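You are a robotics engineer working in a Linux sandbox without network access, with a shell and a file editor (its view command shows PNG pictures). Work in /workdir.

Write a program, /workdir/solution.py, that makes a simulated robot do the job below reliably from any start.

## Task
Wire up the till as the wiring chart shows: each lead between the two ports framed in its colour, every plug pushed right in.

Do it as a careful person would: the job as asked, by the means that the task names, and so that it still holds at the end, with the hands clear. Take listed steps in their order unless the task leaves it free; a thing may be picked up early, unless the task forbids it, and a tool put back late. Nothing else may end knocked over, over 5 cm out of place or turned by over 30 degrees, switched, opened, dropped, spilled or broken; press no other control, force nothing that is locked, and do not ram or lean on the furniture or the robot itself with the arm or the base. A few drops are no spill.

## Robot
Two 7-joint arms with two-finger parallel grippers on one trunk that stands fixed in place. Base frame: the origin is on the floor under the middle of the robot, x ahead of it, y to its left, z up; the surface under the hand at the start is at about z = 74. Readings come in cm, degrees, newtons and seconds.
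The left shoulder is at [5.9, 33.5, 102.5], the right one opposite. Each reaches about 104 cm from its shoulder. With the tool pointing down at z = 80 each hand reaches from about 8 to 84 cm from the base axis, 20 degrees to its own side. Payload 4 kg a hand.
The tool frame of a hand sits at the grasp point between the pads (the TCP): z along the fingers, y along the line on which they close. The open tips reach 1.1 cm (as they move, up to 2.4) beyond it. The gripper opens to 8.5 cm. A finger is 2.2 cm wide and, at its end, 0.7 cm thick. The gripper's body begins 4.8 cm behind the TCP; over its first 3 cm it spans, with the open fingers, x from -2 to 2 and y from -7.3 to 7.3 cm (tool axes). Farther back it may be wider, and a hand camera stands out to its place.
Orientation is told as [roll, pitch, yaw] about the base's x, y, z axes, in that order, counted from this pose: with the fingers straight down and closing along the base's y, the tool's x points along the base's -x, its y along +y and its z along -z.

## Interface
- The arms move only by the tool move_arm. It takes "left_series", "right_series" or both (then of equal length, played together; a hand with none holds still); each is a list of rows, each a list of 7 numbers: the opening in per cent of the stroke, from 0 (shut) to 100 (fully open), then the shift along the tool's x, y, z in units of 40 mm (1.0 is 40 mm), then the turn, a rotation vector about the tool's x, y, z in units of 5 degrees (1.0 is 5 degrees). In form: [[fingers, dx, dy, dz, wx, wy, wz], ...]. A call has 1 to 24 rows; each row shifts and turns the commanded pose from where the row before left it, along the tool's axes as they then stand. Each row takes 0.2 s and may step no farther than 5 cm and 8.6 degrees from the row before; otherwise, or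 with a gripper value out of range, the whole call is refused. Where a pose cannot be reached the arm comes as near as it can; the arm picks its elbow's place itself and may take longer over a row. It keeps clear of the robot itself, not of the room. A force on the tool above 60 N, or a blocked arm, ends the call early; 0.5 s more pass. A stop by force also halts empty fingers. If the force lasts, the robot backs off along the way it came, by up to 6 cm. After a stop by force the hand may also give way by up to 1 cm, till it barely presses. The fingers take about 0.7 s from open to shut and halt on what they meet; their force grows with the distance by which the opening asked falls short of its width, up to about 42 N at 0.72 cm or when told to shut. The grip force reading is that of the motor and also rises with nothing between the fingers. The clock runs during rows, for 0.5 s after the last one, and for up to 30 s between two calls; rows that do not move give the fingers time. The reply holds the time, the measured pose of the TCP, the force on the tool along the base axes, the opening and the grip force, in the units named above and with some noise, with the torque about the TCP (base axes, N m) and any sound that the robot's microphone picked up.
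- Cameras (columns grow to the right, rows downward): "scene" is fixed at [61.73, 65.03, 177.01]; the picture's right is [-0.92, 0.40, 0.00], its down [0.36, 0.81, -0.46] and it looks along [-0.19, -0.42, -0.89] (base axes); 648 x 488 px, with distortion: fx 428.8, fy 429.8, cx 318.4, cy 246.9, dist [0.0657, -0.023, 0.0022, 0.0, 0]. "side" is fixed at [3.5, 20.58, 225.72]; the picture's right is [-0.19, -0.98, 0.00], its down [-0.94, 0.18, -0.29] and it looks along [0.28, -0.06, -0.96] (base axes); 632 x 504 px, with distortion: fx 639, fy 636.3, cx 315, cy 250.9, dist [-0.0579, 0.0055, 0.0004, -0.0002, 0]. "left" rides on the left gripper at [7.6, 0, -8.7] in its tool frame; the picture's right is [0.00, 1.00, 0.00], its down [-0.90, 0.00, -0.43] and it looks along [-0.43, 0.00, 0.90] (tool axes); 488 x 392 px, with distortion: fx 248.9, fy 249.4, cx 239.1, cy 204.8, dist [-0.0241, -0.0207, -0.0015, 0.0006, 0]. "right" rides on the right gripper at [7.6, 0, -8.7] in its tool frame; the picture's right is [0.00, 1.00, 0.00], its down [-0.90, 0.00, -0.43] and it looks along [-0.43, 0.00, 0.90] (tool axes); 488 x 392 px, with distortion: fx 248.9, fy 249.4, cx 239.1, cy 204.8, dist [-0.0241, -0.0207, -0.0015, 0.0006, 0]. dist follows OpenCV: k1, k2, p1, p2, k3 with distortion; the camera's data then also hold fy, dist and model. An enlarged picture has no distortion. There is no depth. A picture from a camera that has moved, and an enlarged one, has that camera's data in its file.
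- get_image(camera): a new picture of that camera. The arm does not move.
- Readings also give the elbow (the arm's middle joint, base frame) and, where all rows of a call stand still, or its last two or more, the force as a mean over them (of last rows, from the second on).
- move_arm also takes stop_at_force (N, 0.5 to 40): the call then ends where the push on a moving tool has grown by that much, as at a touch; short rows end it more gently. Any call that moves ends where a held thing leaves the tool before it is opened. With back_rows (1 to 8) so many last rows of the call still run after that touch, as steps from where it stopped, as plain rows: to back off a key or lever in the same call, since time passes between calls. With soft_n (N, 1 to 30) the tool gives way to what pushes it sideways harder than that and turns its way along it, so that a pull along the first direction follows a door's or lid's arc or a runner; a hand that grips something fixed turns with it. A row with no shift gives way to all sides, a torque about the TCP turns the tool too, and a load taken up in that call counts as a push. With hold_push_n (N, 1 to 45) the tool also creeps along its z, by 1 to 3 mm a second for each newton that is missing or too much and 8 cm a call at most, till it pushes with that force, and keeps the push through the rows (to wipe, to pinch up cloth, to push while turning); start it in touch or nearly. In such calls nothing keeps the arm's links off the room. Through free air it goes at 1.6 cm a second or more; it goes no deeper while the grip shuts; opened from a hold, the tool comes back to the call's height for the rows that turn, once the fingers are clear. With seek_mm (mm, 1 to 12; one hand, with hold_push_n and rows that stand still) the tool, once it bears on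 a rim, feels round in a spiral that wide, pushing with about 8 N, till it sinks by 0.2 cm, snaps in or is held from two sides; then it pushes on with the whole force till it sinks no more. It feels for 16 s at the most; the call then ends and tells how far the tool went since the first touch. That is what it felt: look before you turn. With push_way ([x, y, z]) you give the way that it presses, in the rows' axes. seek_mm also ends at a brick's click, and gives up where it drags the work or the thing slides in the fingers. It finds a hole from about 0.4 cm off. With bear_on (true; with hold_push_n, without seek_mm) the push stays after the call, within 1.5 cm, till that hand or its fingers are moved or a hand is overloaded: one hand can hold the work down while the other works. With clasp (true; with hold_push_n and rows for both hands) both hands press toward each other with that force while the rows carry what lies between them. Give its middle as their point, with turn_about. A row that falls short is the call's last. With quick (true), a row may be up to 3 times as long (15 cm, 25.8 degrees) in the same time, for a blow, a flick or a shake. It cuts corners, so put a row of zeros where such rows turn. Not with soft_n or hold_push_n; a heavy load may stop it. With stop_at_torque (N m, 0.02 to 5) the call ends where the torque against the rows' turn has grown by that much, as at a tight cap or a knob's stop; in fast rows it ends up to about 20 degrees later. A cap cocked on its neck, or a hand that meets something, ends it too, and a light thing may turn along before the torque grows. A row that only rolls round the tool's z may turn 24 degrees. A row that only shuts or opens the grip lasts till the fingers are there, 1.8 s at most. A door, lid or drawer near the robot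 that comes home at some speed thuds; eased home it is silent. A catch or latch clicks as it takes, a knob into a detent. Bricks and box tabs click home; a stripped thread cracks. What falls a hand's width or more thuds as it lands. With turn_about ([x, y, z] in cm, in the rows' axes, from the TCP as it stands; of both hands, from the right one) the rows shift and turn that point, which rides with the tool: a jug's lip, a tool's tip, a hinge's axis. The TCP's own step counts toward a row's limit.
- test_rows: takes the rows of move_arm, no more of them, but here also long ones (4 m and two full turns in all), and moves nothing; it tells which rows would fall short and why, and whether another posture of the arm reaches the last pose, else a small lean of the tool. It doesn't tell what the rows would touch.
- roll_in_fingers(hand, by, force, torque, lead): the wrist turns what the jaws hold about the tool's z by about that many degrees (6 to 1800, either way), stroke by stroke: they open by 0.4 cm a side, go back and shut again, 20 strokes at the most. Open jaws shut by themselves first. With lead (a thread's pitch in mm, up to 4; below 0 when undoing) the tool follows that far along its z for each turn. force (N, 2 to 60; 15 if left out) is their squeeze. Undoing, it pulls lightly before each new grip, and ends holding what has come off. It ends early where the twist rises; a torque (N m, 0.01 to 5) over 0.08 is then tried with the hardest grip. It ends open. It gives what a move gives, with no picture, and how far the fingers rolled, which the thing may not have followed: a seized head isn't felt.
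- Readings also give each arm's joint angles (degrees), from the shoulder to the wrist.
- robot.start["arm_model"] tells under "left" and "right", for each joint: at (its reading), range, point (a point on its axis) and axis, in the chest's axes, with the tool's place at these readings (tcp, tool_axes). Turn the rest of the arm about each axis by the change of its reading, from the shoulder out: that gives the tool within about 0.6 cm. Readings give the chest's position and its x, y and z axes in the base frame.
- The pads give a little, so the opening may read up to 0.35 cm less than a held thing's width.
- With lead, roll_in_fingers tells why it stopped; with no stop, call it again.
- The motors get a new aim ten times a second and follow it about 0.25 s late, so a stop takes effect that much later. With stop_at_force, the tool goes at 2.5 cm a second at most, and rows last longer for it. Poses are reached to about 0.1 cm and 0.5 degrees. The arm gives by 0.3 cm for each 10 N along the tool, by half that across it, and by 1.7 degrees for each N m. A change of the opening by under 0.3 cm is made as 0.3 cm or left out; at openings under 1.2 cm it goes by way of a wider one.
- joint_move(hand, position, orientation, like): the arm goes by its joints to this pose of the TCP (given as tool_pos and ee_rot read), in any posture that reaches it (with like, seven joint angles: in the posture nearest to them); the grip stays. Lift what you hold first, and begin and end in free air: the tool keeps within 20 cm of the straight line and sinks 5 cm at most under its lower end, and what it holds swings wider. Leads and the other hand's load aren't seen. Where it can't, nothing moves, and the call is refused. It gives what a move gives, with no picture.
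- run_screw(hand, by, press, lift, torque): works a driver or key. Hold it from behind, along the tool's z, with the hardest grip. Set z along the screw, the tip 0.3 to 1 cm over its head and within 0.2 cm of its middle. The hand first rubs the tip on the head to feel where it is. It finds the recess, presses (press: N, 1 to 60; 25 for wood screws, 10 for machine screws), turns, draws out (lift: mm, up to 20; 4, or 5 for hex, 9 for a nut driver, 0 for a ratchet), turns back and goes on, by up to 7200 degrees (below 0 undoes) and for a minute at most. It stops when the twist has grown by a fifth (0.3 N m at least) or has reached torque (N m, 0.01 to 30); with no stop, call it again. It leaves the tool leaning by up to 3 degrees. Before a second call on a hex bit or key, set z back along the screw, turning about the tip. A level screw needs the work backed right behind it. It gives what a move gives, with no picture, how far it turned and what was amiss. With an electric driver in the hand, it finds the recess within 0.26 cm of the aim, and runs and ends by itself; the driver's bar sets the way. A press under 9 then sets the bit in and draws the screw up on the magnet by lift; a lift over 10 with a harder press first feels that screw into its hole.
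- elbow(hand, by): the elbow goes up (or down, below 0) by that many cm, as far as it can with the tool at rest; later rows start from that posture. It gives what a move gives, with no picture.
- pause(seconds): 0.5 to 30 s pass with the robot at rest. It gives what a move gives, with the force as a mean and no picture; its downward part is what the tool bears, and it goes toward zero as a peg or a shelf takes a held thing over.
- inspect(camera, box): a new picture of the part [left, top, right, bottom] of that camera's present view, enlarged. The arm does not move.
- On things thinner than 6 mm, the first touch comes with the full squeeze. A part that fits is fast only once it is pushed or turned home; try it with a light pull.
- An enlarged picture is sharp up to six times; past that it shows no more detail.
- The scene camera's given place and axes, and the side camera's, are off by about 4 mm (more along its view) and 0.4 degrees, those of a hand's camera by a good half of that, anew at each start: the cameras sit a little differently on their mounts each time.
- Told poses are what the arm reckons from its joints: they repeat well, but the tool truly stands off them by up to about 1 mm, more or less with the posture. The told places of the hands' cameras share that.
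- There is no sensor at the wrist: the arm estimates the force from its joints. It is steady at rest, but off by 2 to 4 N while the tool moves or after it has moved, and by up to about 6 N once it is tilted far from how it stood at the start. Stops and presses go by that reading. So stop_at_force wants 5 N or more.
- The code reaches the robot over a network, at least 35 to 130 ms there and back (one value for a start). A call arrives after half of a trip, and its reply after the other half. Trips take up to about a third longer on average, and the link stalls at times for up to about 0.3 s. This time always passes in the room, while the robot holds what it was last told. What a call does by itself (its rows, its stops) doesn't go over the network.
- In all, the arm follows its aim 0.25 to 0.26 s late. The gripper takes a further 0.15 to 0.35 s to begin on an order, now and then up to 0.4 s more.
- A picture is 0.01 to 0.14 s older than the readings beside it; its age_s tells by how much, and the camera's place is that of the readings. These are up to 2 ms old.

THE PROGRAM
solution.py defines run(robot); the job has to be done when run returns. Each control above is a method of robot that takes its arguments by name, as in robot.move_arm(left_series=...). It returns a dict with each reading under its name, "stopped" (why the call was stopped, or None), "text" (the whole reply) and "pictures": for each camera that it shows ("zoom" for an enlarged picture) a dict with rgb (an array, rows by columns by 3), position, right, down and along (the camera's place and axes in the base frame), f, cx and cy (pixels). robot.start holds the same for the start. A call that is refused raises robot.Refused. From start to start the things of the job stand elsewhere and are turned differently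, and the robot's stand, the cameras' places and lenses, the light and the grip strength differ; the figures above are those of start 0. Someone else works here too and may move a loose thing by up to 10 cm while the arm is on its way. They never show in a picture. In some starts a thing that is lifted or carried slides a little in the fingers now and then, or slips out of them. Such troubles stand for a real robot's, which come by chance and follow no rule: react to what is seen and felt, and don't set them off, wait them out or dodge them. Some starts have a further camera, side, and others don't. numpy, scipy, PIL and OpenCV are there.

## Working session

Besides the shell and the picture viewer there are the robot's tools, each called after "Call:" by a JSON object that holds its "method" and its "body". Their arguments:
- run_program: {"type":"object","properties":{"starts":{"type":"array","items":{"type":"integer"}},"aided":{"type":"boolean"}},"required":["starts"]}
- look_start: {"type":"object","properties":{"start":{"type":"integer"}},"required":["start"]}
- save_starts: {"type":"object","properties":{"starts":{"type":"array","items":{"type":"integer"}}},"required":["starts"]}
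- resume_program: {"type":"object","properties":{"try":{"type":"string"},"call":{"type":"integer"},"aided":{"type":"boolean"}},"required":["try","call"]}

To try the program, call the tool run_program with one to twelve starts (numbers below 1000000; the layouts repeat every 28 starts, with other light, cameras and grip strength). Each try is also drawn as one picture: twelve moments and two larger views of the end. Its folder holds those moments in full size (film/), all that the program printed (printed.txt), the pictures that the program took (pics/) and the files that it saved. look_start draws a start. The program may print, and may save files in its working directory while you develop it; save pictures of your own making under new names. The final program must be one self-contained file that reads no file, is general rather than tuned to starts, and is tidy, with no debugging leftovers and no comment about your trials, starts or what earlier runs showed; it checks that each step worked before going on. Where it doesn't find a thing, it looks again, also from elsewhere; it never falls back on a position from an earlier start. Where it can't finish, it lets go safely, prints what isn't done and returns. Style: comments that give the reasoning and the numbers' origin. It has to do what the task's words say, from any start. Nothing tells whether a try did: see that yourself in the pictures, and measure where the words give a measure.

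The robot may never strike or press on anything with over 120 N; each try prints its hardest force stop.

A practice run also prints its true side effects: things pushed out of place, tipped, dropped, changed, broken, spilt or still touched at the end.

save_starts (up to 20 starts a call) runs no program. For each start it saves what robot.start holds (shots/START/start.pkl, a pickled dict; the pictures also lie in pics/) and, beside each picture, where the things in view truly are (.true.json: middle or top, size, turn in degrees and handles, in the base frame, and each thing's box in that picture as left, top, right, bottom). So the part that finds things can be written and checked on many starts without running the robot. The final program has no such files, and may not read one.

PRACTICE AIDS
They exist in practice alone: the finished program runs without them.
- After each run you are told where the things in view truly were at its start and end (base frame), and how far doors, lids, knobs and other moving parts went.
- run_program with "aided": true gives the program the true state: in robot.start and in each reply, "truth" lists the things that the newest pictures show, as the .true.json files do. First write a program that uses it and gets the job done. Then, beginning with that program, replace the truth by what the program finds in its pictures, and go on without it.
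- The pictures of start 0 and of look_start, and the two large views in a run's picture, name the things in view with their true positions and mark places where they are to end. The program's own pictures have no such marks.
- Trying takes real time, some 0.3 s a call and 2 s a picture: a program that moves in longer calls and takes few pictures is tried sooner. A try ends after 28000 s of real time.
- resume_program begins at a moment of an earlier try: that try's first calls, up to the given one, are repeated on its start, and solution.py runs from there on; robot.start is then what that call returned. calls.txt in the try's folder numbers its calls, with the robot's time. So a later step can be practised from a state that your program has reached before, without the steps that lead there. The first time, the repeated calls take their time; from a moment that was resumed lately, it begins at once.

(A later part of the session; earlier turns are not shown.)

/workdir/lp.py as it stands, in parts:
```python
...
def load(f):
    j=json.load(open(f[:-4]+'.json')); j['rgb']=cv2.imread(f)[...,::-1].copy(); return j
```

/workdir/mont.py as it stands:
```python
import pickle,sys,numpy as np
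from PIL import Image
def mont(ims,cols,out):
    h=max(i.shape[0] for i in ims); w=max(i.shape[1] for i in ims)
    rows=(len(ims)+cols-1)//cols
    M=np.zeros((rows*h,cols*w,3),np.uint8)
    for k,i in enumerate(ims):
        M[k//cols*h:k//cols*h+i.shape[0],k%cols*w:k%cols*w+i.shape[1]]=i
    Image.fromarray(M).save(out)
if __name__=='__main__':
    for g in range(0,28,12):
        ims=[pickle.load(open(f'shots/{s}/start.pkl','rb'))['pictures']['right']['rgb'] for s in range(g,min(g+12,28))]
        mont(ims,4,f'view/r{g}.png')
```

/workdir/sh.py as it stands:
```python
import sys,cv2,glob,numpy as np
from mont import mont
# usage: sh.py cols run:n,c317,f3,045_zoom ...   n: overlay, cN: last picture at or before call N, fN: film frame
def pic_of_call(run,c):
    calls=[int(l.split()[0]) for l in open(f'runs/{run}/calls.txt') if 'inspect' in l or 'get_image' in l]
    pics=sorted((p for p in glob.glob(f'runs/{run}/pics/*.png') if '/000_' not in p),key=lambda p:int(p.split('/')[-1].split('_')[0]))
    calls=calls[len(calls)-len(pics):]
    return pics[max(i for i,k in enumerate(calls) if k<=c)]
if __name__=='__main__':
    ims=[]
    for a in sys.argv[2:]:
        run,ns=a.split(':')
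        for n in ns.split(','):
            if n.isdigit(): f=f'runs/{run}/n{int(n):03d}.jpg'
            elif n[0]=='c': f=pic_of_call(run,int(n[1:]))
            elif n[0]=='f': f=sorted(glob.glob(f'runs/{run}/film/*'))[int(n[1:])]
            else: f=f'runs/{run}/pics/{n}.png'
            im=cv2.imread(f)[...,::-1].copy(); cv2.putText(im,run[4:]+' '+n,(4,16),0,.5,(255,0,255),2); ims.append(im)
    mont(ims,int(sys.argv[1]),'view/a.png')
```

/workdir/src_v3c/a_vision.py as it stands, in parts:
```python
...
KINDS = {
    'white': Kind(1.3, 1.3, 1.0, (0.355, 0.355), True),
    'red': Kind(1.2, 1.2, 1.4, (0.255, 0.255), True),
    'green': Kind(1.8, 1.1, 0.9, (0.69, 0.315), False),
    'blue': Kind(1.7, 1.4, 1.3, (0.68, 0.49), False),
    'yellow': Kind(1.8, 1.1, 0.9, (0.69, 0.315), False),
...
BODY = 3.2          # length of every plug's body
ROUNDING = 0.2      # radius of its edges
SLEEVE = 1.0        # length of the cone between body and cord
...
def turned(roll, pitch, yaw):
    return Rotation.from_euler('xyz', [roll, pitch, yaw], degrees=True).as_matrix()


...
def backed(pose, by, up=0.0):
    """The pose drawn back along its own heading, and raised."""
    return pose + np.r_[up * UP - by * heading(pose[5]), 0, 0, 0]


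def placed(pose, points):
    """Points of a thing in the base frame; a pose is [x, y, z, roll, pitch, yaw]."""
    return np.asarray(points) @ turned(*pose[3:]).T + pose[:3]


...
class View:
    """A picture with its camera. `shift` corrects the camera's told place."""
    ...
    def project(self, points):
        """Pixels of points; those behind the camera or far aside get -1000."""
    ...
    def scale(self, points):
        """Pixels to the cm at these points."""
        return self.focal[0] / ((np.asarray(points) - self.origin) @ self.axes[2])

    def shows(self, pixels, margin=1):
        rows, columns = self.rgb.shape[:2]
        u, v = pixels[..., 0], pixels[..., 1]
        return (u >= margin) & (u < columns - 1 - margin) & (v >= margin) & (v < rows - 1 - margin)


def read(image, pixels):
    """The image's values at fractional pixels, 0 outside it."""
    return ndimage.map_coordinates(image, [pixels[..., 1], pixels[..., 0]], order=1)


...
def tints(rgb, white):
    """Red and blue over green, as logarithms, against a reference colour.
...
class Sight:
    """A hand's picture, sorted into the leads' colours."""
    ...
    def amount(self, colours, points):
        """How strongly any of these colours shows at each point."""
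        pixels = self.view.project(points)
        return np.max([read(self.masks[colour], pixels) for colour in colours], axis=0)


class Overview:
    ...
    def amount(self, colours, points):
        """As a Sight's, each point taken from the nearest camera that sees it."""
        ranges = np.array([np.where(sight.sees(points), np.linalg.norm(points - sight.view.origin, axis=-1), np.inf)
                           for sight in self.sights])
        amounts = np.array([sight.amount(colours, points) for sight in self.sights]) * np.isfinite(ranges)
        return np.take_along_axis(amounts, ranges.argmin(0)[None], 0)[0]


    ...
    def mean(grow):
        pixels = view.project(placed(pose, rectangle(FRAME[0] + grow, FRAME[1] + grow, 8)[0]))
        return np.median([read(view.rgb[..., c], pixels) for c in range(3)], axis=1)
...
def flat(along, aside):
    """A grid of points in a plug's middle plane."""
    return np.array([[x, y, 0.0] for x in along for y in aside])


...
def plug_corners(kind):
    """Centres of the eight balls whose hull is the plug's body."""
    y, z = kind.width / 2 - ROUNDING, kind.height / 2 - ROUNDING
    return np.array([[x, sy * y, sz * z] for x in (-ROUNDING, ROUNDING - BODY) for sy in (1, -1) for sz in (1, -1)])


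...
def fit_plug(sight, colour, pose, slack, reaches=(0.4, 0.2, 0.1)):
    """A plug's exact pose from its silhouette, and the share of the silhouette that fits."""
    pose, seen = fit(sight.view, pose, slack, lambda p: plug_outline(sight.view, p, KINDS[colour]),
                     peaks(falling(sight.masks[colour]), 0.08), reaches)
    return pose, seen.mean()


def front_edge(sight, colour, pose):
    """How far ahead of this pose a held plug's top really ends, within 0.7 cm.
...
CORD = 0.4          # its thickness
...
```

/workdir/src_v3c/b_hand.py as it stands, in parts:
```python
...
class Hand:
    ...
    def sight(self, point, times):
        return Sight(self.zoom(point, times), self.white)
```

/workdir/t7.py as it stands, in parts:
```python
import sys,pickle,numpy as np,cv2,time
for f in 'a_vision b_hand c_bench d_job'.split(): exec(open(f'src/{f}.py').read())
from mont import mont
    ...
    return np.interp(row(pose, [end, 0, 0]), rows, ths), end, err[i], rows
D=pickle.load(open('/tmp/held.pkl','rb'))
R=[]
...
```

View /workdir/view/a.png

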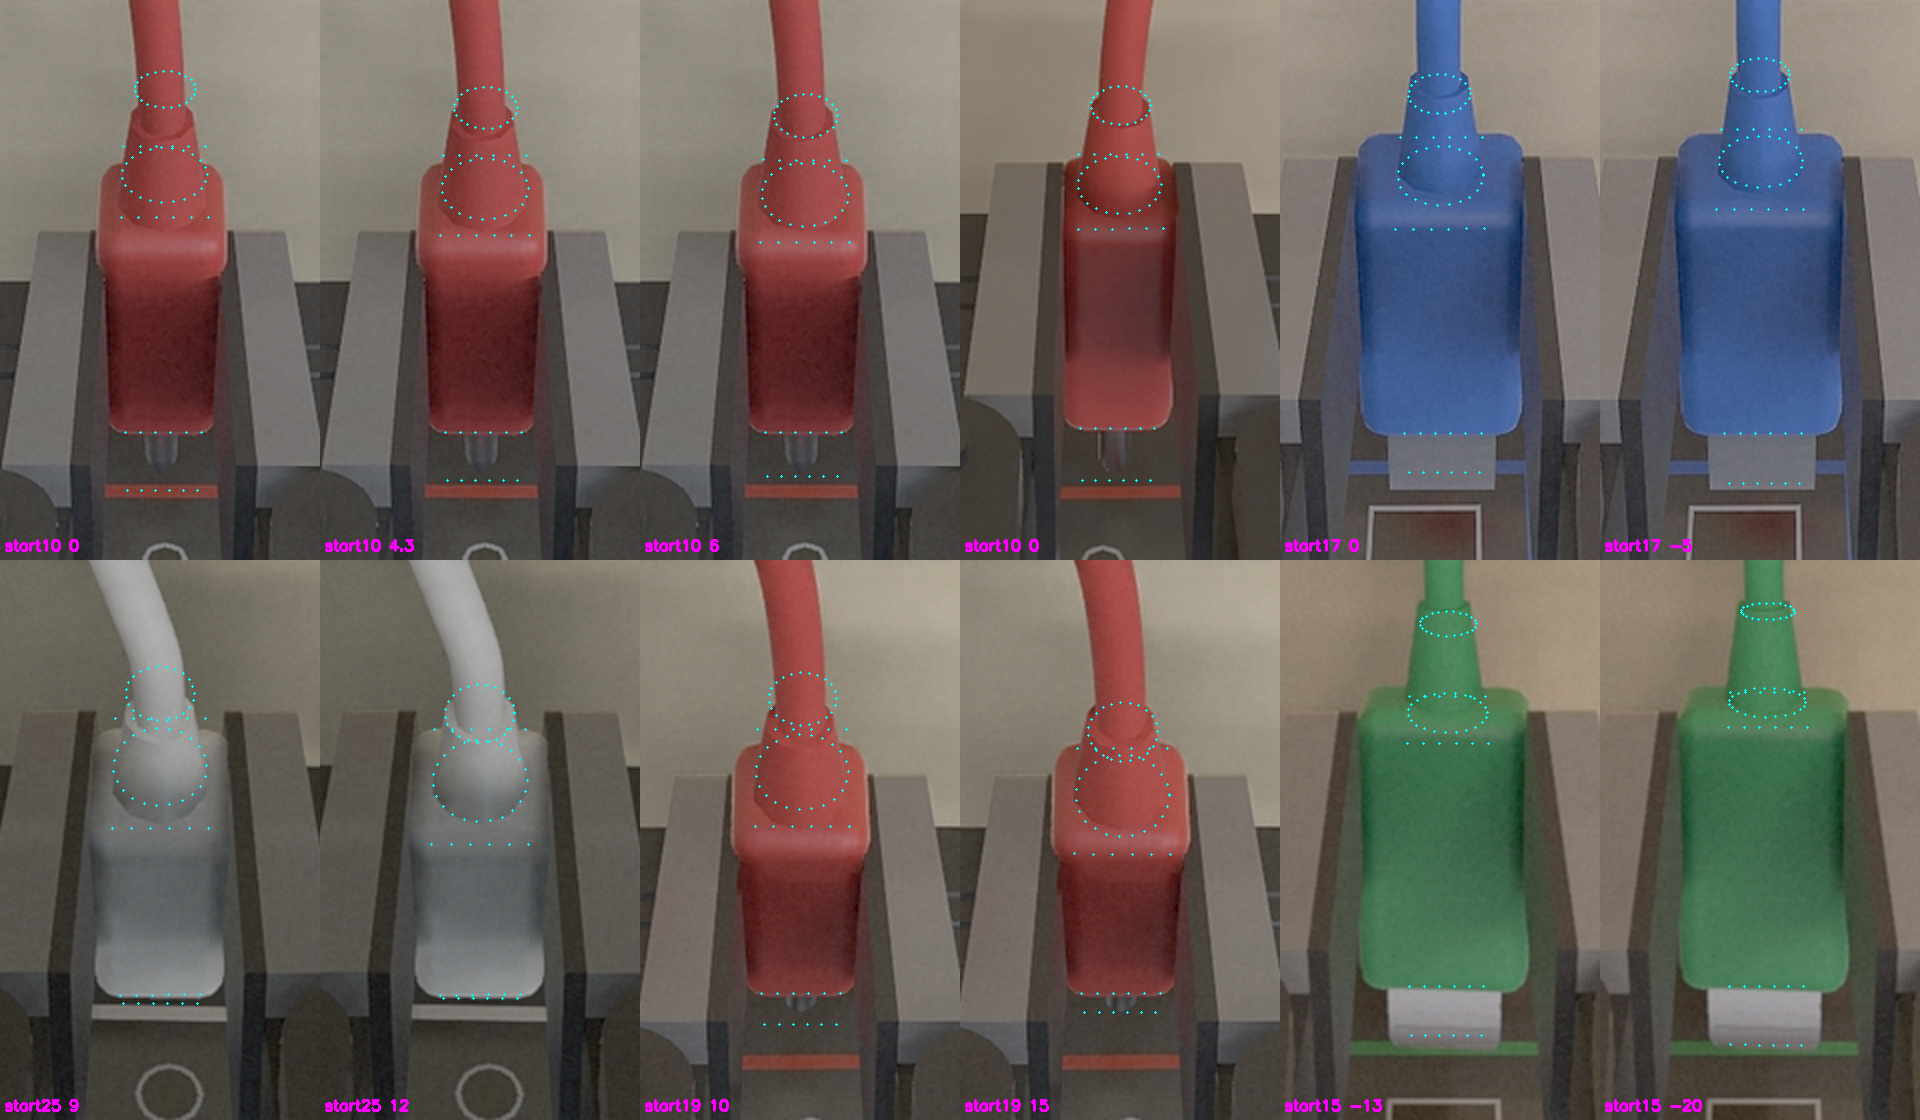

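```bash
cd /workdir; cat > t9.py <<'EOF'
import sys,pickle,numpy as np,cv2,time
for f in 'a_vision b_hand c_bench d_job'.split(): exec(open(f'src/{f}.py').read())
np.set_printoptions(precision=1,suppress=True,linewidth=200)
def dipped(pose, kind, by):
    edge = [-ROUNDING, 0, kind.height / 2 - ROUNDING]
    angles = pose[3:] + [0, by, 0]
    return np.r_[placed(pose, edge) - turned(*angles) @ edge, angles]

def held_pitch(sight, colour, pose, cord=CORD):
    view, kind = sight.view, KINDS[colour]
    rear = placed(pose, [0.6 - BODY, 0, 0])
    (column, row), half = view.project(rear).astype(int), int((kind.width / 2 - 0.2) * view.scale(rear))
    window = np.s_[:max(row, 1), max(column - half, 0):column + half]
    strip = sight.masks[colour][window]
    widths = np.clip(strip / (0.5 * strip.max(1, keepdims=True) + 0.05) - 0.5, 0, 1).sum(1)
    angle = np.linspace(0, 2 * np.pi, 24, endpoint=False)
    ring = np.stack([0 * angle, np.cos(angle), np.sin(angle)], 1)
    parts = [(plug_corners(kind)[:, None] + ROUNDING * ring[:, [1, 0, 2]]).reshape(-1, 3),
             np.r_[0.4 * ring - [BODY, 0, 0], 0.275 * ring - [BODY + SLEEVE, 0, 0]]]
    pitches, misses = np.arange(-25, 25.1, 0.5), []
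    thin = np.median(widths[:12]) if cord is None else cord * view.scale(placed(pose, [-BODY - SLEEVE, 0, 0]))
    for pitch in pitches:
        drawn = np.zeros(view.rgb.shape[:2], np.uint8)
        for part in parts:
            cv2.fillConvexPoly(drawn, cv2.convexHull((16 * view.project(placed(dipped(pose, kind, pitch), part))).astype(np.int32)), 1, shift=4)
        misses.append(np.abs(np.maximum(drawn[window].sum(1), thin) - widths).mean() / view.scale(rear))
    return pitches[np.argmin(misses)], min(misses), widths / view.scale(rear)
if __name__ == '__main__':
  D=pickle.load(open('/tmp/held.pkl','rb'))
  R=[]; t=time.time()
  for d in D:
    if d['kind']!='held': continue
    S=Sight(View(d['pic']),d['white']); c=d['colour']; pose=d['pose']
    pose=backed(pose,-front_edge(S,c,pose)); pose=fit_plug(S,c,pose,(0.7,0.5,0,0,0,0.3),(0.25,0.1))[0]
    th,err,w=held_pitch(S,c,pose,None)
    R.append(dict(d,pic=None,th=th,err=err,w=w))
  print(time.time()-t)
  for c in KINDS:
    v=np.array([(r['th'],r['err']) for r in R if r['colour']==c])
    print(c,len(v),np.percentile(v[:,0],[2,10,25,50,75,90,98]),'err',np.percentile(v[:,1]*100,[50,90,98]), 'level',np.percentile([r['th'] for r in R if r['colour']==c and r['tilt']==0],[0,10,50,90,100]))
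    print('   ',(np.median([r['w'][:90] for r in R if r['colour']==c and r['tilt']==0 and len(r['w'])>=90],0)[::4]*100).round().astype(int))
  print(' '.join('%s%d:%.1f(%.0f)'%(r['colour'][0],-r['tilt'],r['th'],r['err']*100) for r in sorted(R,key=lambda r:r['tilt'] or 0) if r['tilt']))
  print(' '.join('%s#%d%s:%.1f(%.0f)'%(r['run'][2:].replace('_start','/'),r['n'],r['colour'][0],r['th'],r['err']*100) for r in R if not r['tilt'] and abs(r['th'])>3.5))
EOF
python t9.py
```

```text
19.29740881919861
white 76 [ 3.5  5.   6.   7.2 12.  22.5 24.5] err [ 6.3  8.7 10.2] level [ 3.5  5.   7.5 14.3 24.5]
    [44 44 44 44 44 43 43 43 43 42 42 44 45 46 48 49 54 54 56 58 60 60 62]
red 91 [-4.7  1.   2.   2.5  4.8 14.5 17.5] err [ 1.   2.2 11.2] level [1.  1.5 2.5 3.7 4. ]
    [44 44 43 43 43 43 43 43 42 42 42 45 56 59 61 63 66 68 71 76 78 78 78]
green 73 [-7.8  2.5  3.   3.5  4.   4.5  9.4] err [1.7 3.  5.7] level [1.5 3.  3.5 4.  4.5]
    [ 42  42  42  42  42  42  41  41  41  41  41  41  53  57  59  62  64  67  69  73 137 138 139]
blue 73 [-1.6  1.   2.5  3.   4.   4.5  5.8] err [1.5 2.6 6. ] level [-19.    2.3   3.5   4.    4.5]
    [ 44  43  43  43  43  42  43  42  42  42  42  45  54  58  61  63  65  68 100 127 128 128 128]
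yellow 70 [-0.5  1.5  2.   2.5  3.   3.   4. ] err [1.2 1.4 1.6] level [1.  1.5 2.5 3.  4.5]
    [ 45  44  44  44  44  43  43  43  43  42  42  44  55  59  61  64  66  69  71  84 137 138 138]
w12:15.5(9) w10:15.5(5) r6:7.5(1) r4:5.5(1) w4:21.5(7) r4:5.5(1) b3:6.0(1) g3:5.0(2) y2:4.0(1) r1:3.0(1) g1:5.0(2) y1:4.0(1) g1:3.5(1) r-1:1.5(1) b-1:4.0(2) b-1:2.5(3) b-2:0.0(1) w-2:24.5(5) g-3:0.5(2) g-3:1.0(2) y-3:-0.5(1) r-4:3.0(2) w-4:3.5(8) b-5:1.0(1)
0/1#18w:19.0(7) 0/1#28w:24.5(9) 0/10#18w:4.5(4) 0/10#25w:6.0(5) 0/11#18w:8.5(6) 0/11#25w:14.5(7) 0/11#32g:4.0(2) 0/12#30g:4.0(3) 0/12#37g:4.0(5) 0/12#47w:5.0(10) 0/14#20w:12.5(4) 0/14#44g:4.0(2) 0/14#51w:7.0(8) 0/17#18w:10.0(5) 0/17#25b:-19.0(16) 0/17#32g:4.0(2) 0/17#46w:5.5(5) 0/17#60y:4.5(2) 0/2#19w:6.0(5) 0/2#27b:4.5(2) 0/2#41g:4.0(2) 0/2#48w:6.0(5) 0/2#69b:4.0(2) 0/21#18w:6.0(4) 0/21#25b:4.0(2) 0/21#39g:4.0(2) 0/21#46w:7.5(8) 0/22#26w:6.5(3) 0/22#41w:11.5(7) 0/22#79g:4.5(2) 0/22#95r:4.0(1) 0/25#25w:9.5(6) 0/25#35g:4.0(2) 0/25#42w:5.0(6) 0/25#73b:4.0(1) 0/3#34w:8.0(8) 0/5#32w:9.0(5) 0/5#44b:4.0(1) 0/5#58r:4.0(1) 0/5#79w:13.5(8) 1/1#19w:7.0(6) 1/1#26w:11.5(9) 1/1#84g:4.5(2) 1/1#103g:6.5(1) 1/12#22w:24.5(9) 1/12#29w:24.5(10) 1/12#43g:4.0(4) 1/13#25w:6.5(4) 1/13#32w:11.0(8) 1/13#39g:4.0(1) 1/13#94r:7.0(1) 1/13#96r:7.5(1) 1/14#22w:9.5(4) 1/14#43g:4.5(2) 1/14#50w:6.0(4) 1/14#76r:4.0(1) 1/16#20w:7.0(4) 1/16#41g:4.5(2) 1/16#48w:12.0(6) 1/16#55g:4.5(2) 1/16#71r:4.0(1) 1/16#85b:4.5(1) 1/16#94b:4.5(2) 1/18#44w:20.5(8) 1/18#79g:4.0(2) 1/18#95w:6.0(4) 1/21#19w:6.0(6) 1/21#33b:4.0(1) 1/21#40w:7.5(6) 1/21#47r:5.0(1) 1/21#81r:17.5(2) 1/21#94r:15.5(2) 1/21#107r:16.5(2) 1/21#120r:17.5(2) 1/21#133r:18.0(2) 1/21#146r:16.5(2) 1/21#159r:16.5(2) 1/21#172r:16.5(2) 1/22#19g:5.0(2) 1/22#26w:6.5(4) 1/22#33w:7.0(4) 1/22#61b:5.5(1) 1/22#68g:4.5(2) 1/22#75r:4.5(1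) 1/25#26w:9.5(8) 1/25#33w:5.0(5) 1/25#59r:-9.5(1) 1/25#63r:-13.0(4) 1/3#34w:7.0(9) 1/3#41w:5.5(6) 1/7#39w:6.5(5) 1/7#46w:9.5(7) 1/8#25w:6.0(4) 1/8#32w:9.5(5) 1/8#83b:13.5(3) 1/8#95g:8.0(2) 2/0#26w:10.0(9) 2/0#40w:10.5(6) 2/0#91b:5.0(2) 2/1#19w:7.0(7) 2/1#26w:19.5(8) 2/1#33b:4.0(2) 2/1#63g:4.0(2) 2/15#20g:4.0(2) 2/15#27w:9.0(8) 2/15#34w:12.0(6) 2/15#69g:-14.0(3) 2/15#71g:-14.5(3) 2/15#73g:10.5(5) 2/15#136b:4.0(2) 2/19#27w:6.0(7) 2/19#125r:14.5(2) 2/19#127r:14.5(2) 2/19#129r:14.5(2) 2/19#131r:14.5(2) 2/20#18w:6.0(5) 2/20#25g:4.0(2) 2/20#32g:4.5(2) 2/20#74b:4.0(2) 2/23#18w:6.0(6) 2/23#25w:10.0(7) 2/23#59g:12.0(3) 2/23#73b:4.0(1) 2/24#18g:4.0(1) 2/24#32w:5.0(6) 2/24#39w:5.0(4) 2/24#56b:4.0(1) 2/24#63b:4.5(1) 2/26#18w:24.0(7) 2/26#39g:4.0(3) 2/26#46w:4.0(9) 2/26#69b:4.5(2) 2/26#85r:14.0(11) 2/27#18w:5.5(5) 2/27#39w:6.5(6) 2/27#53r:9.5(1) 2/27#55r:9.5(1) 2/4#18g:4.5(2) 2/4#25w:5.0(6) 2/4#32g:4.0(2) 2/4#39w:12.5(7) 2/4#70r:14.5(11) 2/6#32w:24.0(13) 2/6#53b:4.0(2) 2/6#69g:4.0(2) 2/6#95w:6.5(4) 2/9#18g:4.5(3) 2/9#32w:24.0(8) 2/9#39w:23.5(5) 2/9#53r:6.5(13)
```

```bash
cd /workdir; cat > t9.py <<'EOF'
import sys,pickle,numpy as np,cv2,time
for f in 'a_vision b_hand c_bench d_job'.split(): exec(open(f'src/{f}.py').read())
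np.set_printoptions(precision=1,suppress=True,linewidth=200)
def dipped(pose, kind, by):
    edge = [-ROUNDING, 0, kind.height / 2 - ROUNDING]
    angles = pose[3:] + [0, by, 0]
    return np.r_[placed(pose, edge) - turned(*angles) @ edge, angles]

def held_pitch(sight, colour, pose):
    view = sight.view
    along, aside = np.arange(-5.4, -3.1, 0.02), np.arange(-0.56, 0.57, 0.02)
    pixels = view.project(placed(pose, flat(along, aside))).reshape(len(along), len(aside), 2)
    rgb = np.stack([read(cv2.GaussianBlur(view.rgb[..., c], (0, 0), 0.8), pixels) for c in range(3)], -1)
    rows = view.shows(pixels).all(1) & (along < -4.0)
    table = np.median(rgb[rows][:, np.abs(aside) > 0.45], axis=(0, 1))
    tint = np.stack(tints(rgb, table), -1)
    own = np.median(tint[rows][:, np.abs(aside) < 0.1], axis=(0, 1))
    share = tint @ own / (own @ own)
    like = np.clip(2 * share - 0.5, 0, 1) * (np.linalg.norm(tint - own, axis=-1) < np.linalg.norm(own) + 0.1)
    if MASK and colour != 'white':
        r = read(sight.masks[colour], pixels); like = np.clip(r / (0.5 * r.max(1, keepdims=True) + 0.05) - 0.5, 0, 1)
    width = 0.02 * like.sum(1)
    s = np.arange(-0.2, 0.21, 0.02)
    shape = 0.13 * np.clip(s / 0.1 + 0.5, 0, 1) + 0.25 * np.maximum(s, 0)
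    windows = np.lib.stride_tricks.sliding_window_view(width, len(s))
    misses = (windows - shape).std(1) + 0.5 * np.maximum(np.abs(windows[:, 0] - 0.43) - 0.08, 0)
    end = along[misses.argmin() + len(s) // 2]
    pitches = np.arange(-30, 31)
    ends = [view.project(placed(dipped(pose, KINDS[colour], pitch), [-BODY - SLEEVE, 0, -0.07]))[1] for pitch in pitches]
    return np.interp(view.project(placed(pose, [end, 0, 0]))[1], ends, pitches), misses.min(), width
if __name__ == '__main__':
 D=pickle.load(open('/tmp/held.pkl','rb'))
 for MASK in (1,0):
  R=[]
  for d in D:
    if d['kind']!='held': continue
    S=Sight(View(d['pic']),d['white']); c=d['colour']; pose=d['pose']
    pose=backed(pose,-front_edge(S,c,pose)); pose=fit_plug(S,c,pose,(0.7,0.5,0,0,0,0.3),(0.25,0.1))[0]
    th,err,w=held_pitch(S,c,pose)
    R.append(dict(d,pic=None,th=th,err=err,w=w))
  for c in KINDS:
    v=np.array([(r['th'],r['err']) for r in R if r['colour']==c])
    print(c,len(v),np.percentile(v[:,0],[2,10,25,50,75,90,98]),'err',np.percentile(v[:,1]*100,[50,90,98]), 'level',np.percentile([r['th'] for r in R if r['colour']==c and r['tilt']==0],[0,10,50,90,100]))
    if c in('white','red'): print('   ',(np.median([r['w'] for r in R if r['colour']==c and r['tilt']==0],0)[30:90:3]*100).round().astype(int))
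  print(' '.join('%s%d:%.1f(%.0f)'%(r['colour'][0],-r['tilt'],r['th'],r['err']*100) for r in sorted(R,key=lambda r:r['tilt'] or 0) if r['tilt']))
  print(' '.join('%s#%d%s:%.1f(%.0f)'%(r['run'][2:].replace('_start','/'),r['n'],r['colour'][0],r['th'],r['err']*100) for r in R if not r['tilt'] and abs(r['th'])>3))
EOF
python t9.py
```

```text
white 76 [-4.1  0.   0.8  1.3  2.7  3.6  4.6] err [1.9 2.5 6.1] level [0.  0.5 1.9 3.5 3.8]
    [39 39 39 39 39 39 39 39 39 42 45 49 52 55 58 60 62 63 64 65]
red 91 [-6.2 -1.3 -0.5 -0.   2.9 12.8 14.7] err [0.5 1.2 5.2] level [-1.3 -0.8 -0.   0.3  0.4]
    [38 38 38 38 38 38 38 38 39 44 52 54 55 57 58 60 62 63 65 66]
green 73 [-14.8  -0.7  -0.2   0.    0.4   1.1   7.2] err [0.6 0.9 2.5] level [-0.5 -0.4  0.3  0.7  0.8]
blue 73 [-4.5 -3.  -0.9 -0.4 -0.   0.4  2.4] err [0.7 1.  1.4] level [-30.   -1.   -0.4   0.    0. ]
yellow 70 [-3.3 -0.9 -0.8 -0.4 -0.4 -0.   1.1] err [0.6 0.7 0.8] level [-1.2 -0.9 -0.4 -0.1  1.1]
w12:11.9(2) w10:-30.0(9) r6:5.6(0) r4:3.8(0) w4:4.9(3) r4:3.2(0) b3:2.7(1) g3:2.2(0) y2:1.9(1) r1:-0.0(0) g1:1.1(1) y1:1.1(1) g1:0.3(1) r-1:-0.8(0) b-1:-0.4(1) b-1:-1.5(1) b-2:-3.1(0) w-2:1.2(2) g-3:-2.6(1) g-3:-2.4(1) y-3:-3.3(0) r-4:-1.6(1) w-4:-3.4(2) b-5:-3.7(1)
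0/1#18w:3.0(2) 0/1#28w:3.8(2) 0/10#25w:3.6(2) 0/12#47w:3.8(2) 0/17#25b:-30.0(4) 0/25#25w:3.1(2) 1/1#103g:3.7(0) 1/12#22w:3.8(2) 1/12#29w:3.0(2) 1/12#36g:-4.4(1) 1/13#73b:-3.7(1) 1/13#94r:5.4(0) 1/13#96r:5.3(0) 1/16#20w:3.7(2) 1/18#44w:3.2(2) 1/21#81r:14.8(5) 1/21#94r:14.2(1) 1/21#107r:14.6(3) 1/21#120r:14.7(5) 1/21#133r:14.6(6) 1/21#146r:14.5(3) 1/21#159r:14.5(4) 1/21#172r:14.7(3) 1/25#26w:3.0(2) 1/25#59r:-10.7(0) 1/25#63r:-27.8(8) 1/25#74r:-5.0(1) 1/3#41w:3.3(2) 1/8#83b:7.4(1) 1/8#95g:4.8(0) 2/0#33g:-3.2(1) 2/0#40w:4.3(2) 2/0#65y:-3.3(1) 2/15#69g:-22.9(2) 2/15#71g:-30.0(3) 2/15#73g:12.0(4) 2/15#100b:-5.0(1) 2/19#48b:-3.4(1) 2/19#125r:12.8(1) 2/19#127r:12.8(1) 2/19#129r:12.5(1) 2/19#131r:12.5(1) 2/20#39w:-4.7(2) 2/20#60b:-3.6(1) 2/23#59g:9.1(0) 2/23#83y:-4.1(1) 2/26#18w:3.4(2) 2/26#85r:11.3(1) 2/27#53r:7.8(0) 2/27#55r:7.8(1) 2/4#39w:4.4(2) 2/4#70r:11.7(1) 2/6#32w:3.3(3) 2/6#95w:3.3(1) 2/9#32w:3.3(2) 2/9#53r:5.0(1) 2/9#55r:6.5(1)
white 76 [-4.1  0.   0.8  1.3  2.7  3.6  4.6] err [1.9 2.5 6.1] level [0.  0.5 1.9 3.5 3.8]
    [39 39 39 39 39 39 39 39 39 42 45 49 52 55 58 60 62 63 64 65]
red 91 [-6.2 -1.3 -0.5 -0.   2.9 14.2 14.7] err [ 0.5  2.9 10.6] level [-1.3 -0.7 -0.   0.3  0.4]
    [37 38 37 37 37 37 37 37 38 43 51 53 54 56 57 59 61 62 64 66]
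green 73 [-14.8  -0.7  -0.2   0.    0.4   1.1   7.2] err [0.6 0.9 2.3] level [-0.5 -0.4  0.3  0.7  0.8]
blue 73 [-4.5 -3.  -0.9 -0.4 -0.   0.4  2.4] err [0.7 0.9 1.1] level [-30.   -1.   -0.4   0.    0. ]
yellow 70 [-2.9 -0.8 -0.5 -0.4 -0.   0.   1.4] err [0.5 0.6 0.7] level [-1.2 -0.8 -0.3  0.   1.1]
w12:11.9(2) w10:-30.0(9) r6:5.6(0) r4:3.8(0) w4:4.9(3) r4:3.2(0) b3:2.7(1) g3:2.2(0) y2:1.9(1) r1:-0.0(0) g1:1.1(1) y1:1.5(1) g1:0.3(0) r-1:-0.8(1) b-1:-0.4(1) b-1:-1.5(1) b-2:-3.1(1) w-2:1.2(2) g-3:-2.6(1) g-3:-2.4(1) y-3:-2.8(1) r-4:-1.6(1) w-4:-3.4(2) b-5:-3.7(1)
0/1#18w:3.0(2) 0/1#28w:3.8(2) 0/10#25w:3.6(2) 0/12#47w:3.8(2) 0/17#25b:-30.0(4) 0/25#25w:3.1(2) 1/1#103g:3.7(0) 1/12#22w:3.8(2) 1/12#29w:3.0(2) 1/12#36g:-4.4(1) 1/13#73b:-3.7(1) 1/13#94r:5.4(0) 1/13#96r:5.3(0) 1/16#20w:3.7(2) 1/18#44w:3.2(2) 1/21#81r:14.8(5) 1/21#94r:14.2(1) 1/21#107r:14.6(3) 1/21#120r:14.7(5) 1/21#133r:14.6(6) 1/21#146r:14.5(3) 1/21#159r:14.5(4) 1/21#172r:14.7(3) 1/25#26w:3.0(2) 1/25#59r:-10.7(0) 1/25#63r:-27.8(11) 1/25#74r:-5.0(1) 1/3#41w:3.3(2) 1/8#83b:7.4(1) 1/8#95g:4.8(0) 2/0#33g:-3.2(1) 2/0#40w:4.3(2) 2/15#69g:-22.9(2) 2/15#71g:-30.0(2) 2/15#73g:10.6(3) 2/15#100b:-5.0(1) 2/19#48b:-3.4(0) 2/19#125r:12.8(1) 2/19#127r:12.8(1) 2/19#129r:12.8(1) 2/19#131r:12.8(1) 2/20#39w:-4.7(2) 2/20#60b:-3.6(1) 2/23#59g:9.1(0) 2/23#83y:-3.6(1) 2/26#18w:3.4(2) 2/26#85r:14.3(9) 2/27#53r:7.8(0) 2/27#55r:7.8(1) 2/4#39w:4.4(2) 2/4#70r:14.4(10) 2/6#32w:3.3(3) 2/6#95w:3.3(1) 2/9#32w:3.3(2) 2/9#53r:5.0(1) 2/9#55r:9.3(19)
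```

```bash
cd /workdir; python sh.py 4 020_start17:25 022_start26:85 022_start4:70 020_start21:55 021_start21:107 021_start25:63 022_start0:40 022_start20:39
```

```text
(no output)
```

View /workdir/view/a.png

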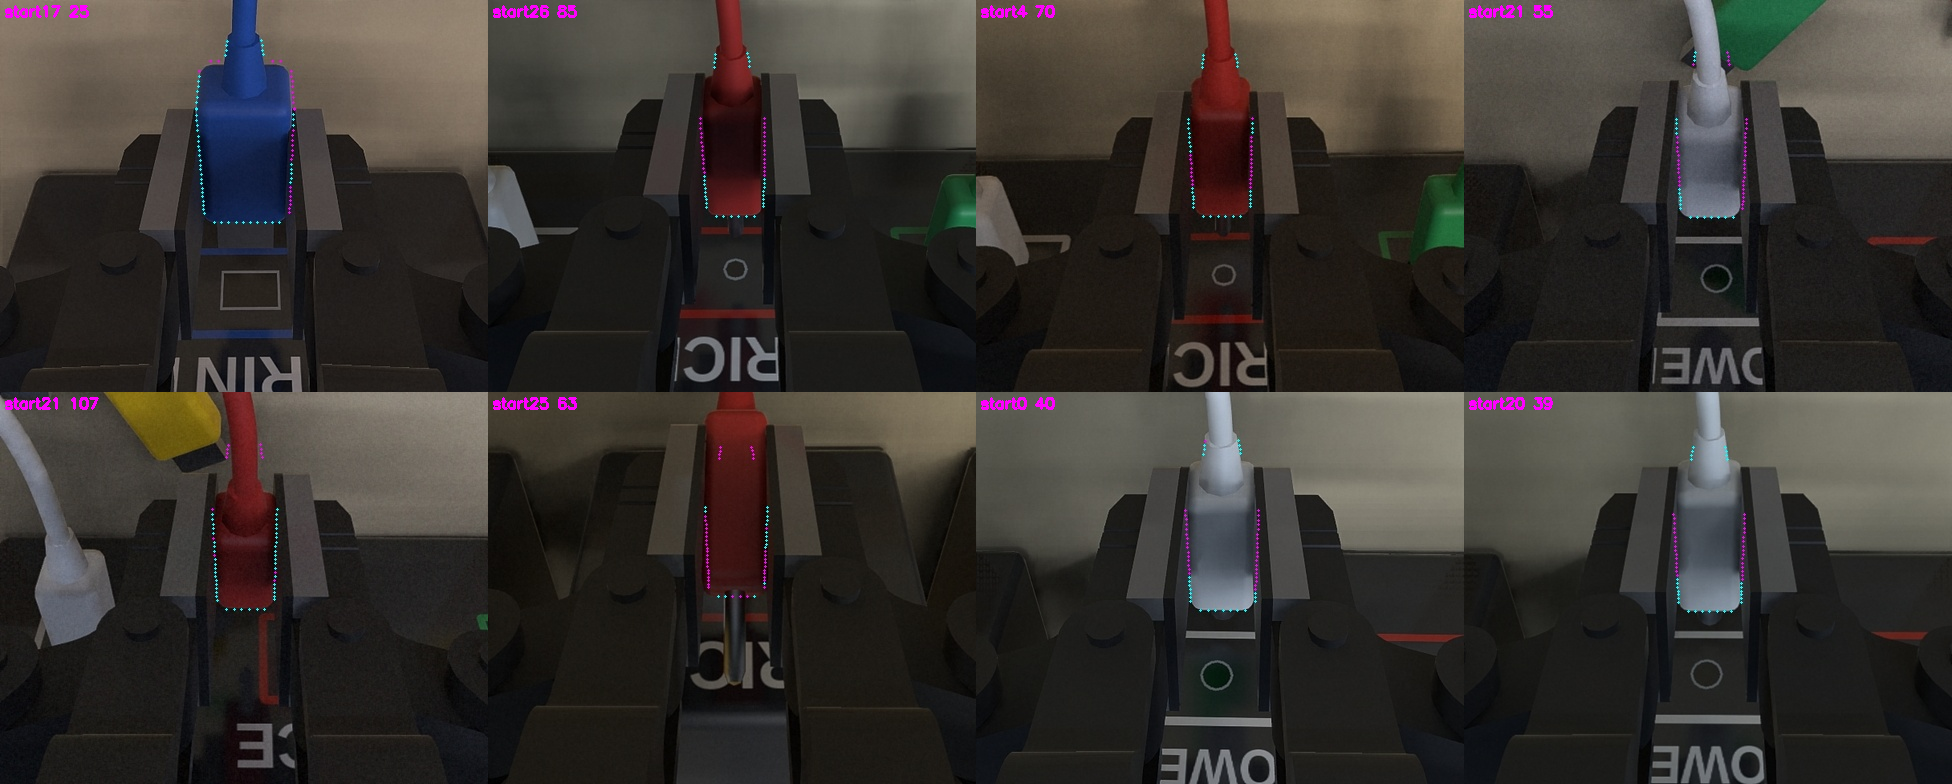

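```bash
cd /workdir; cat > t9.py <<'EOF'
import sys,pickle,numpy as np,cv2,time
for f in 'a_vision b_hand c_bench d_job'.split(): exec(open(f'src/{f}.py').read())
np.set_printoptions(precision=1,suppress=True,linewidth=200)
def dipped(pose, kind, by):
    edge = [-ROUNDING, 0, kind.height / 2 - ROUNDING]
    angles = pose[3:] + [0, by, 0]
    return np.r_[placed(pose, edge) - turned(*angles) @ edge, angles]

def held_pitch(sight, colour, pose):
    view, along = sight.view, np.arange(-5.4, -3.1, 0.02)
    rows = sight.amount([colour], placed(pose, flat(along, np.arange(-0.56, 0.57, 0.02)))).reshape(len(along), -1)
    widths = 0.02 * np.clip(rows / (LV * rows.max(1, keepdims=True) + 0.05) - 0.5, 0, 1).sum(1)
    span = np.arange(-0.24, FW, 0.02)
    step = 0.13 * np.clip(span / 0.1 + 0.5, 0, 1) + 0.25 * np.maximum(span, 0)
    windows = np.lib.stride_tricks.sliding_window_view(widths, len(span))
    misses = (windows - step).std(1) + 0.5 * np.maximum(np.abs(windows[:, 0] - CORD) - 0.07, 0)
    end = placed(pose, [along[misses.argmin()] - span[0], 0, 0])
    pitches = np.arange(-30, 31)
    ends = [view.project(placed(dipped(pose, KINDS[colour], pitch), [-BODY - SLEEVE, 0, -0.07]))[1] for pitch in pitches]
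    return np.interp(view.project(end)[1], ends, pitches), misses.min(), widths
if __name__ == '__main__':
 D=[d for d in pickle.load(open('/tmp/held.pkl','rb')) if d['kind']=='held']
 for d in D:
    S=Sight(View(d['pic']),d['white']); c=d['colour']; pose=d['pose']
    pose=backed(pose,-front_edge(S,c,pose)); d['pose']=fit_plug(S,c,pose,(0.7,0.5,0,0,0,0.3),(0.25,0.1))[0]
    S.masks={c:S.masks[c]}; S.view.rgb=d['pic']['rgb']; d['S']=S
 for LV,FW in ((0.5,0.11),(0.3,0.11),(0.3,0.21)):
  R=[]
  for d in D:
    th,err,w=held_pitch(d['S'],d['colour'],d['pose'])
    R.append(dict(d,pic=None,th=th,err=err,w=w))
  for c in KINDS:
    v=np.array([(r['th'],r['err']) for r in R if r['colour']==c])
    print(c,len(v),np.percentile(v[:,0],[2,10,25,50,75,90,98]),'err',np.percentile(v[:,1]*100,[50,90,98]), 'level',np.percentile([r['th'] for r in R if r['colour']==c and r['tilt']==0],[0,10,50,90,100]))
  print(' '.join('%s%d:%.1f(%.0f)'%(r['colour'][0],-r['tilt'],r['th'],r['err']*100) for r in sorted(R,key=lambda r:r['tilt'] or 0) if r['tilt'] and abs(r['tilt'])>2))
  print(' '.join('%s#%d%s:%.1f(%.0f)'%(r['run'][2:].replace('_start','/'),r['n'],r['colour'][0],r['th'],r['err']*100) for r in R if not r['tilt'] and abs(r['th'])>4 and r['run']!='021_start21'))
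EOF
python t9.py
```

```text
white 76 [-1.5  0.8  1.5  2.7  3.8  4.5 11.2] err [2.3 2.8 3.3] level [0.  1.2 3.  5.  5.4]
red 91 [-6.2 -1.3 -0.5 -0.   2.9 12.5 15.8] err [0.5 0.7 2. ] level [-1.3 -0.8 -0.   0.3  0.4]
green 73 [-13.9  -0.7  -0.1   0.3   0.4   1.1   7.2] err [0.6 0.9 1.5] level [-0.5 -0.4  0.3  0.7  0.8]
blue 73 [-4.5 -3.  -0.8 -0.4 -0.   0.4  2.2] err [0.7 0.9 1.1] level [-30.   -1.   -0.4   0.    0. ]
yellow 70 [-3.1 -0.9 -0.8 -0.4 -0.3 -0.   1.1] err [0.6 0.8 0.8] level [-1.2 -0.9 -0.4 -0.1  1.1]
w12:14.6(3) w10:14.4(3) r6:5.6(0) r4:3.8(0) w4:8.0(3) r4:3.2(0) b3:2.3(1) g3:2.2(0) g-3:-2.6(1) g-3:-2.4(1) y-3:-3.3(0) r-4:-1.6(1) w-4:-2.1(2) b-5:-3.7(0)
0/1#28w:4.5(3) 0/12#47w:4.1(2) 0/14#51w:4.3(2) 0/17#25b:-30.0(4) 0/21#46w:5.1(2) 0/22#41w:5.4(3) 0/25#25w:5.1(2) 0/5#32w:4.2(2) 1/12#22w:4.5(2) 1/12#36g:-4.4(1) 1/13#94r:5.4(0) 1/13#96r:5.3(0) 1/16#20w:4.0(2) 1/18#44w:4.4(2) 1/25#26w:4.4(3) 1/25#59r:-10.7(0) 1/25#63r:-24.5(9) 1/25#74r:-5.0(1) 1/8#83b:7.4(1) 1/8#95g:4.8(1) 2/0#26w:4.0(3) 2/15#69g:-21.4(1) 2/15#71g:-30.0(2) 2/15#73g:13.3(3) 2/15#100b:-5.0(1) 2/19#125r:12.8(1) 2/19#127r:12.5(1) 2/19#129r:12.5(1) 2/19#131r:12.5(1) 2/20#39w:-4.3(2) 2/23#59g:9.1(0) 2/23#83y:-4.1(1) 2/26#85r:11.3(2) 2/27#53r:7.8(0) 2/27#55r:7.8(1) 2/4#39w:5.4(2) 2/4#70r:11.7(1) 2/9#53r:5.0(1) 2/9#55r:6.5(1)
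white 76 [-3.3 -0.1  0.4  1.   1.9  3.7  7.3] err [1.6 2.4 2.7] level [-0.3  0.4  1.2  2.8  4.1]
red 91 [-6.2 -1.3 -0.8 -0.1  2.9 12.5 15.8] err [0.6 1.2 2.5] level [-1.3 -0.8 -0.2  0.3  0.4]
green 73 [-14.8  -1.   -0.4  -0.    0.4   1.1   6.1] err [0.7 0.9 1.3] level [-0.6 -0.4 -0.   0.4  0.7]
blue 73 [-4.7 -3.1 -0.9 -0.5 -0.4  0.3  2.2] err [0.8 1.  1.4] level [-30.   -1.4  -0.4  -0.    0. ]
yellow 70 [-3.3 -1.2 -0.8 -0.5 -0.4 -0.   1. ] err [0.7 0.8 1. ] level [-1.6 -1.2 -0.4 -0.3  0.7]
w12:11.7(1) w10:10.0(3) r6:5.6(0) r4:3.8(1) w4:4.7(2) r4:3.2(0) b3:2.3(1) g3:1.8(0) g-3:-3.1(1) g-3:-2.4(1) y-3:-3.3(1) r-4:-1.6(1) w-4:-4.3(2) b-5:-3.7(1)
0/17#25b:-30.0(4) 0/25#25w:4.1(2) 1/12#36g:-4.4(1) 1/13#94r:5.4(0) 1/13#96r:5.3(0) 1/25#59r:-10.7(1) 1/25#63r:-24.5(10) 1/25#74r:-5.0(1) 1/8#83b:7.4(1) 1/8#95g:4.8(1) 2/0#40w:4.6(3) 2/15#69g:-22.9(1) 2/15#71g:-30.0(1) 2/15#73g:7.1(3) 2/15#100b:-5.5(1) 2/19#125r:12.5(0) 2/19#127r:12.5(0) 2/19#129r:12.5(0) 2/19#131r:12.5(0) 2/20#39w:-5.2(1) 2/23#59g:8.9(1) 2/23#83y:-4.1(1) 2/26#85r:11.0(2) 2/27#53r:7.8(1) 2/27#55r:7.8(1) 2/4#70r:11.4(1) 2/9#39w:4.6(3) 2/9#53r:5.0(1) 2/9#55r:6.5(1)
white 76 [-3.3 -0.   0.4  1.2  1.9  3.6  8.2] err [1.6 2.2 3. ] level [-0.3  0.4  1.2  2.9  4.1]
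red 91 [-6.2 -1.3 -0.8 -0.1  2.9 12.5 14.7] err [0.6 1.7 5.8] level [-1.3 -0.8 -0.2  0.3  0.4]
green 73 [-14.8  -1.1  -0.4  -0.    0.4   1.1   6.1] err [0.7 0.9 1.2] level [-0.6 -0.4 -0.   0.4  0.7]
blue 73 [-4.7 -3.1 -1.  -0.5 -0.4  0.3  2.2] err [0.7 1.  1.9] level [-30.   -1.4  -0.4  -0.    0. ]
yellow 70 [-3.3 -1.2 -0.8 -0.5 -0.4 -0.   1. ] err [0.6 0.8 1. ] level [-1.6 -1.2 -0.4 -0.3  0.7]
w12:11.7(1) w10:11.9(3) r6:5.6(0) r4:3.8(0) w4:4.7(2) r4:3.2(0) b3:2.3(2) g3:1.8(0) g-3:-3.1(1) g-3:-2.8(1) y-3:-3.3(1) r-4:-1.6(1) w-4:-4.3(1) b-5:-3.7(1)
0/17#25b:-30.0(5) 0/25#25w:4.1(2) 1/12#36g:-4.4(1) 1/13#94r:5.4(0) 1/13#96r:5.3(0) 1/25#59r:-10.7(1) 1/25#63r:-24.5(11) 1/25#74r:-5.0(1) 1/8#83b:7.4(1) 1/8#95g:4.8(1) 2/0#40w:4.3(3) 2/15#69g:-22.9(1) 2/15#71g:-30.0(1) 2/15#73g:7.1(2) 2/15#100b:-5.5(1) 2/19#125r:12.5(1) 2/19#127r:12.5(1) 2/19#129r:12.5(1) 2/19#131r:12.5(1) 2/20#39w:-5.2(1) 2/23#59g:8.9(1) 2/23#83y:-4.1(1) 2/26#85r:11.0(2) 2/27#53r:7.8(1) 2/27#55r:7.8(1) 2/4#70r:11.4(2) 2/9#53r:5.0(1) 2/9#55r:6.5(1)
```

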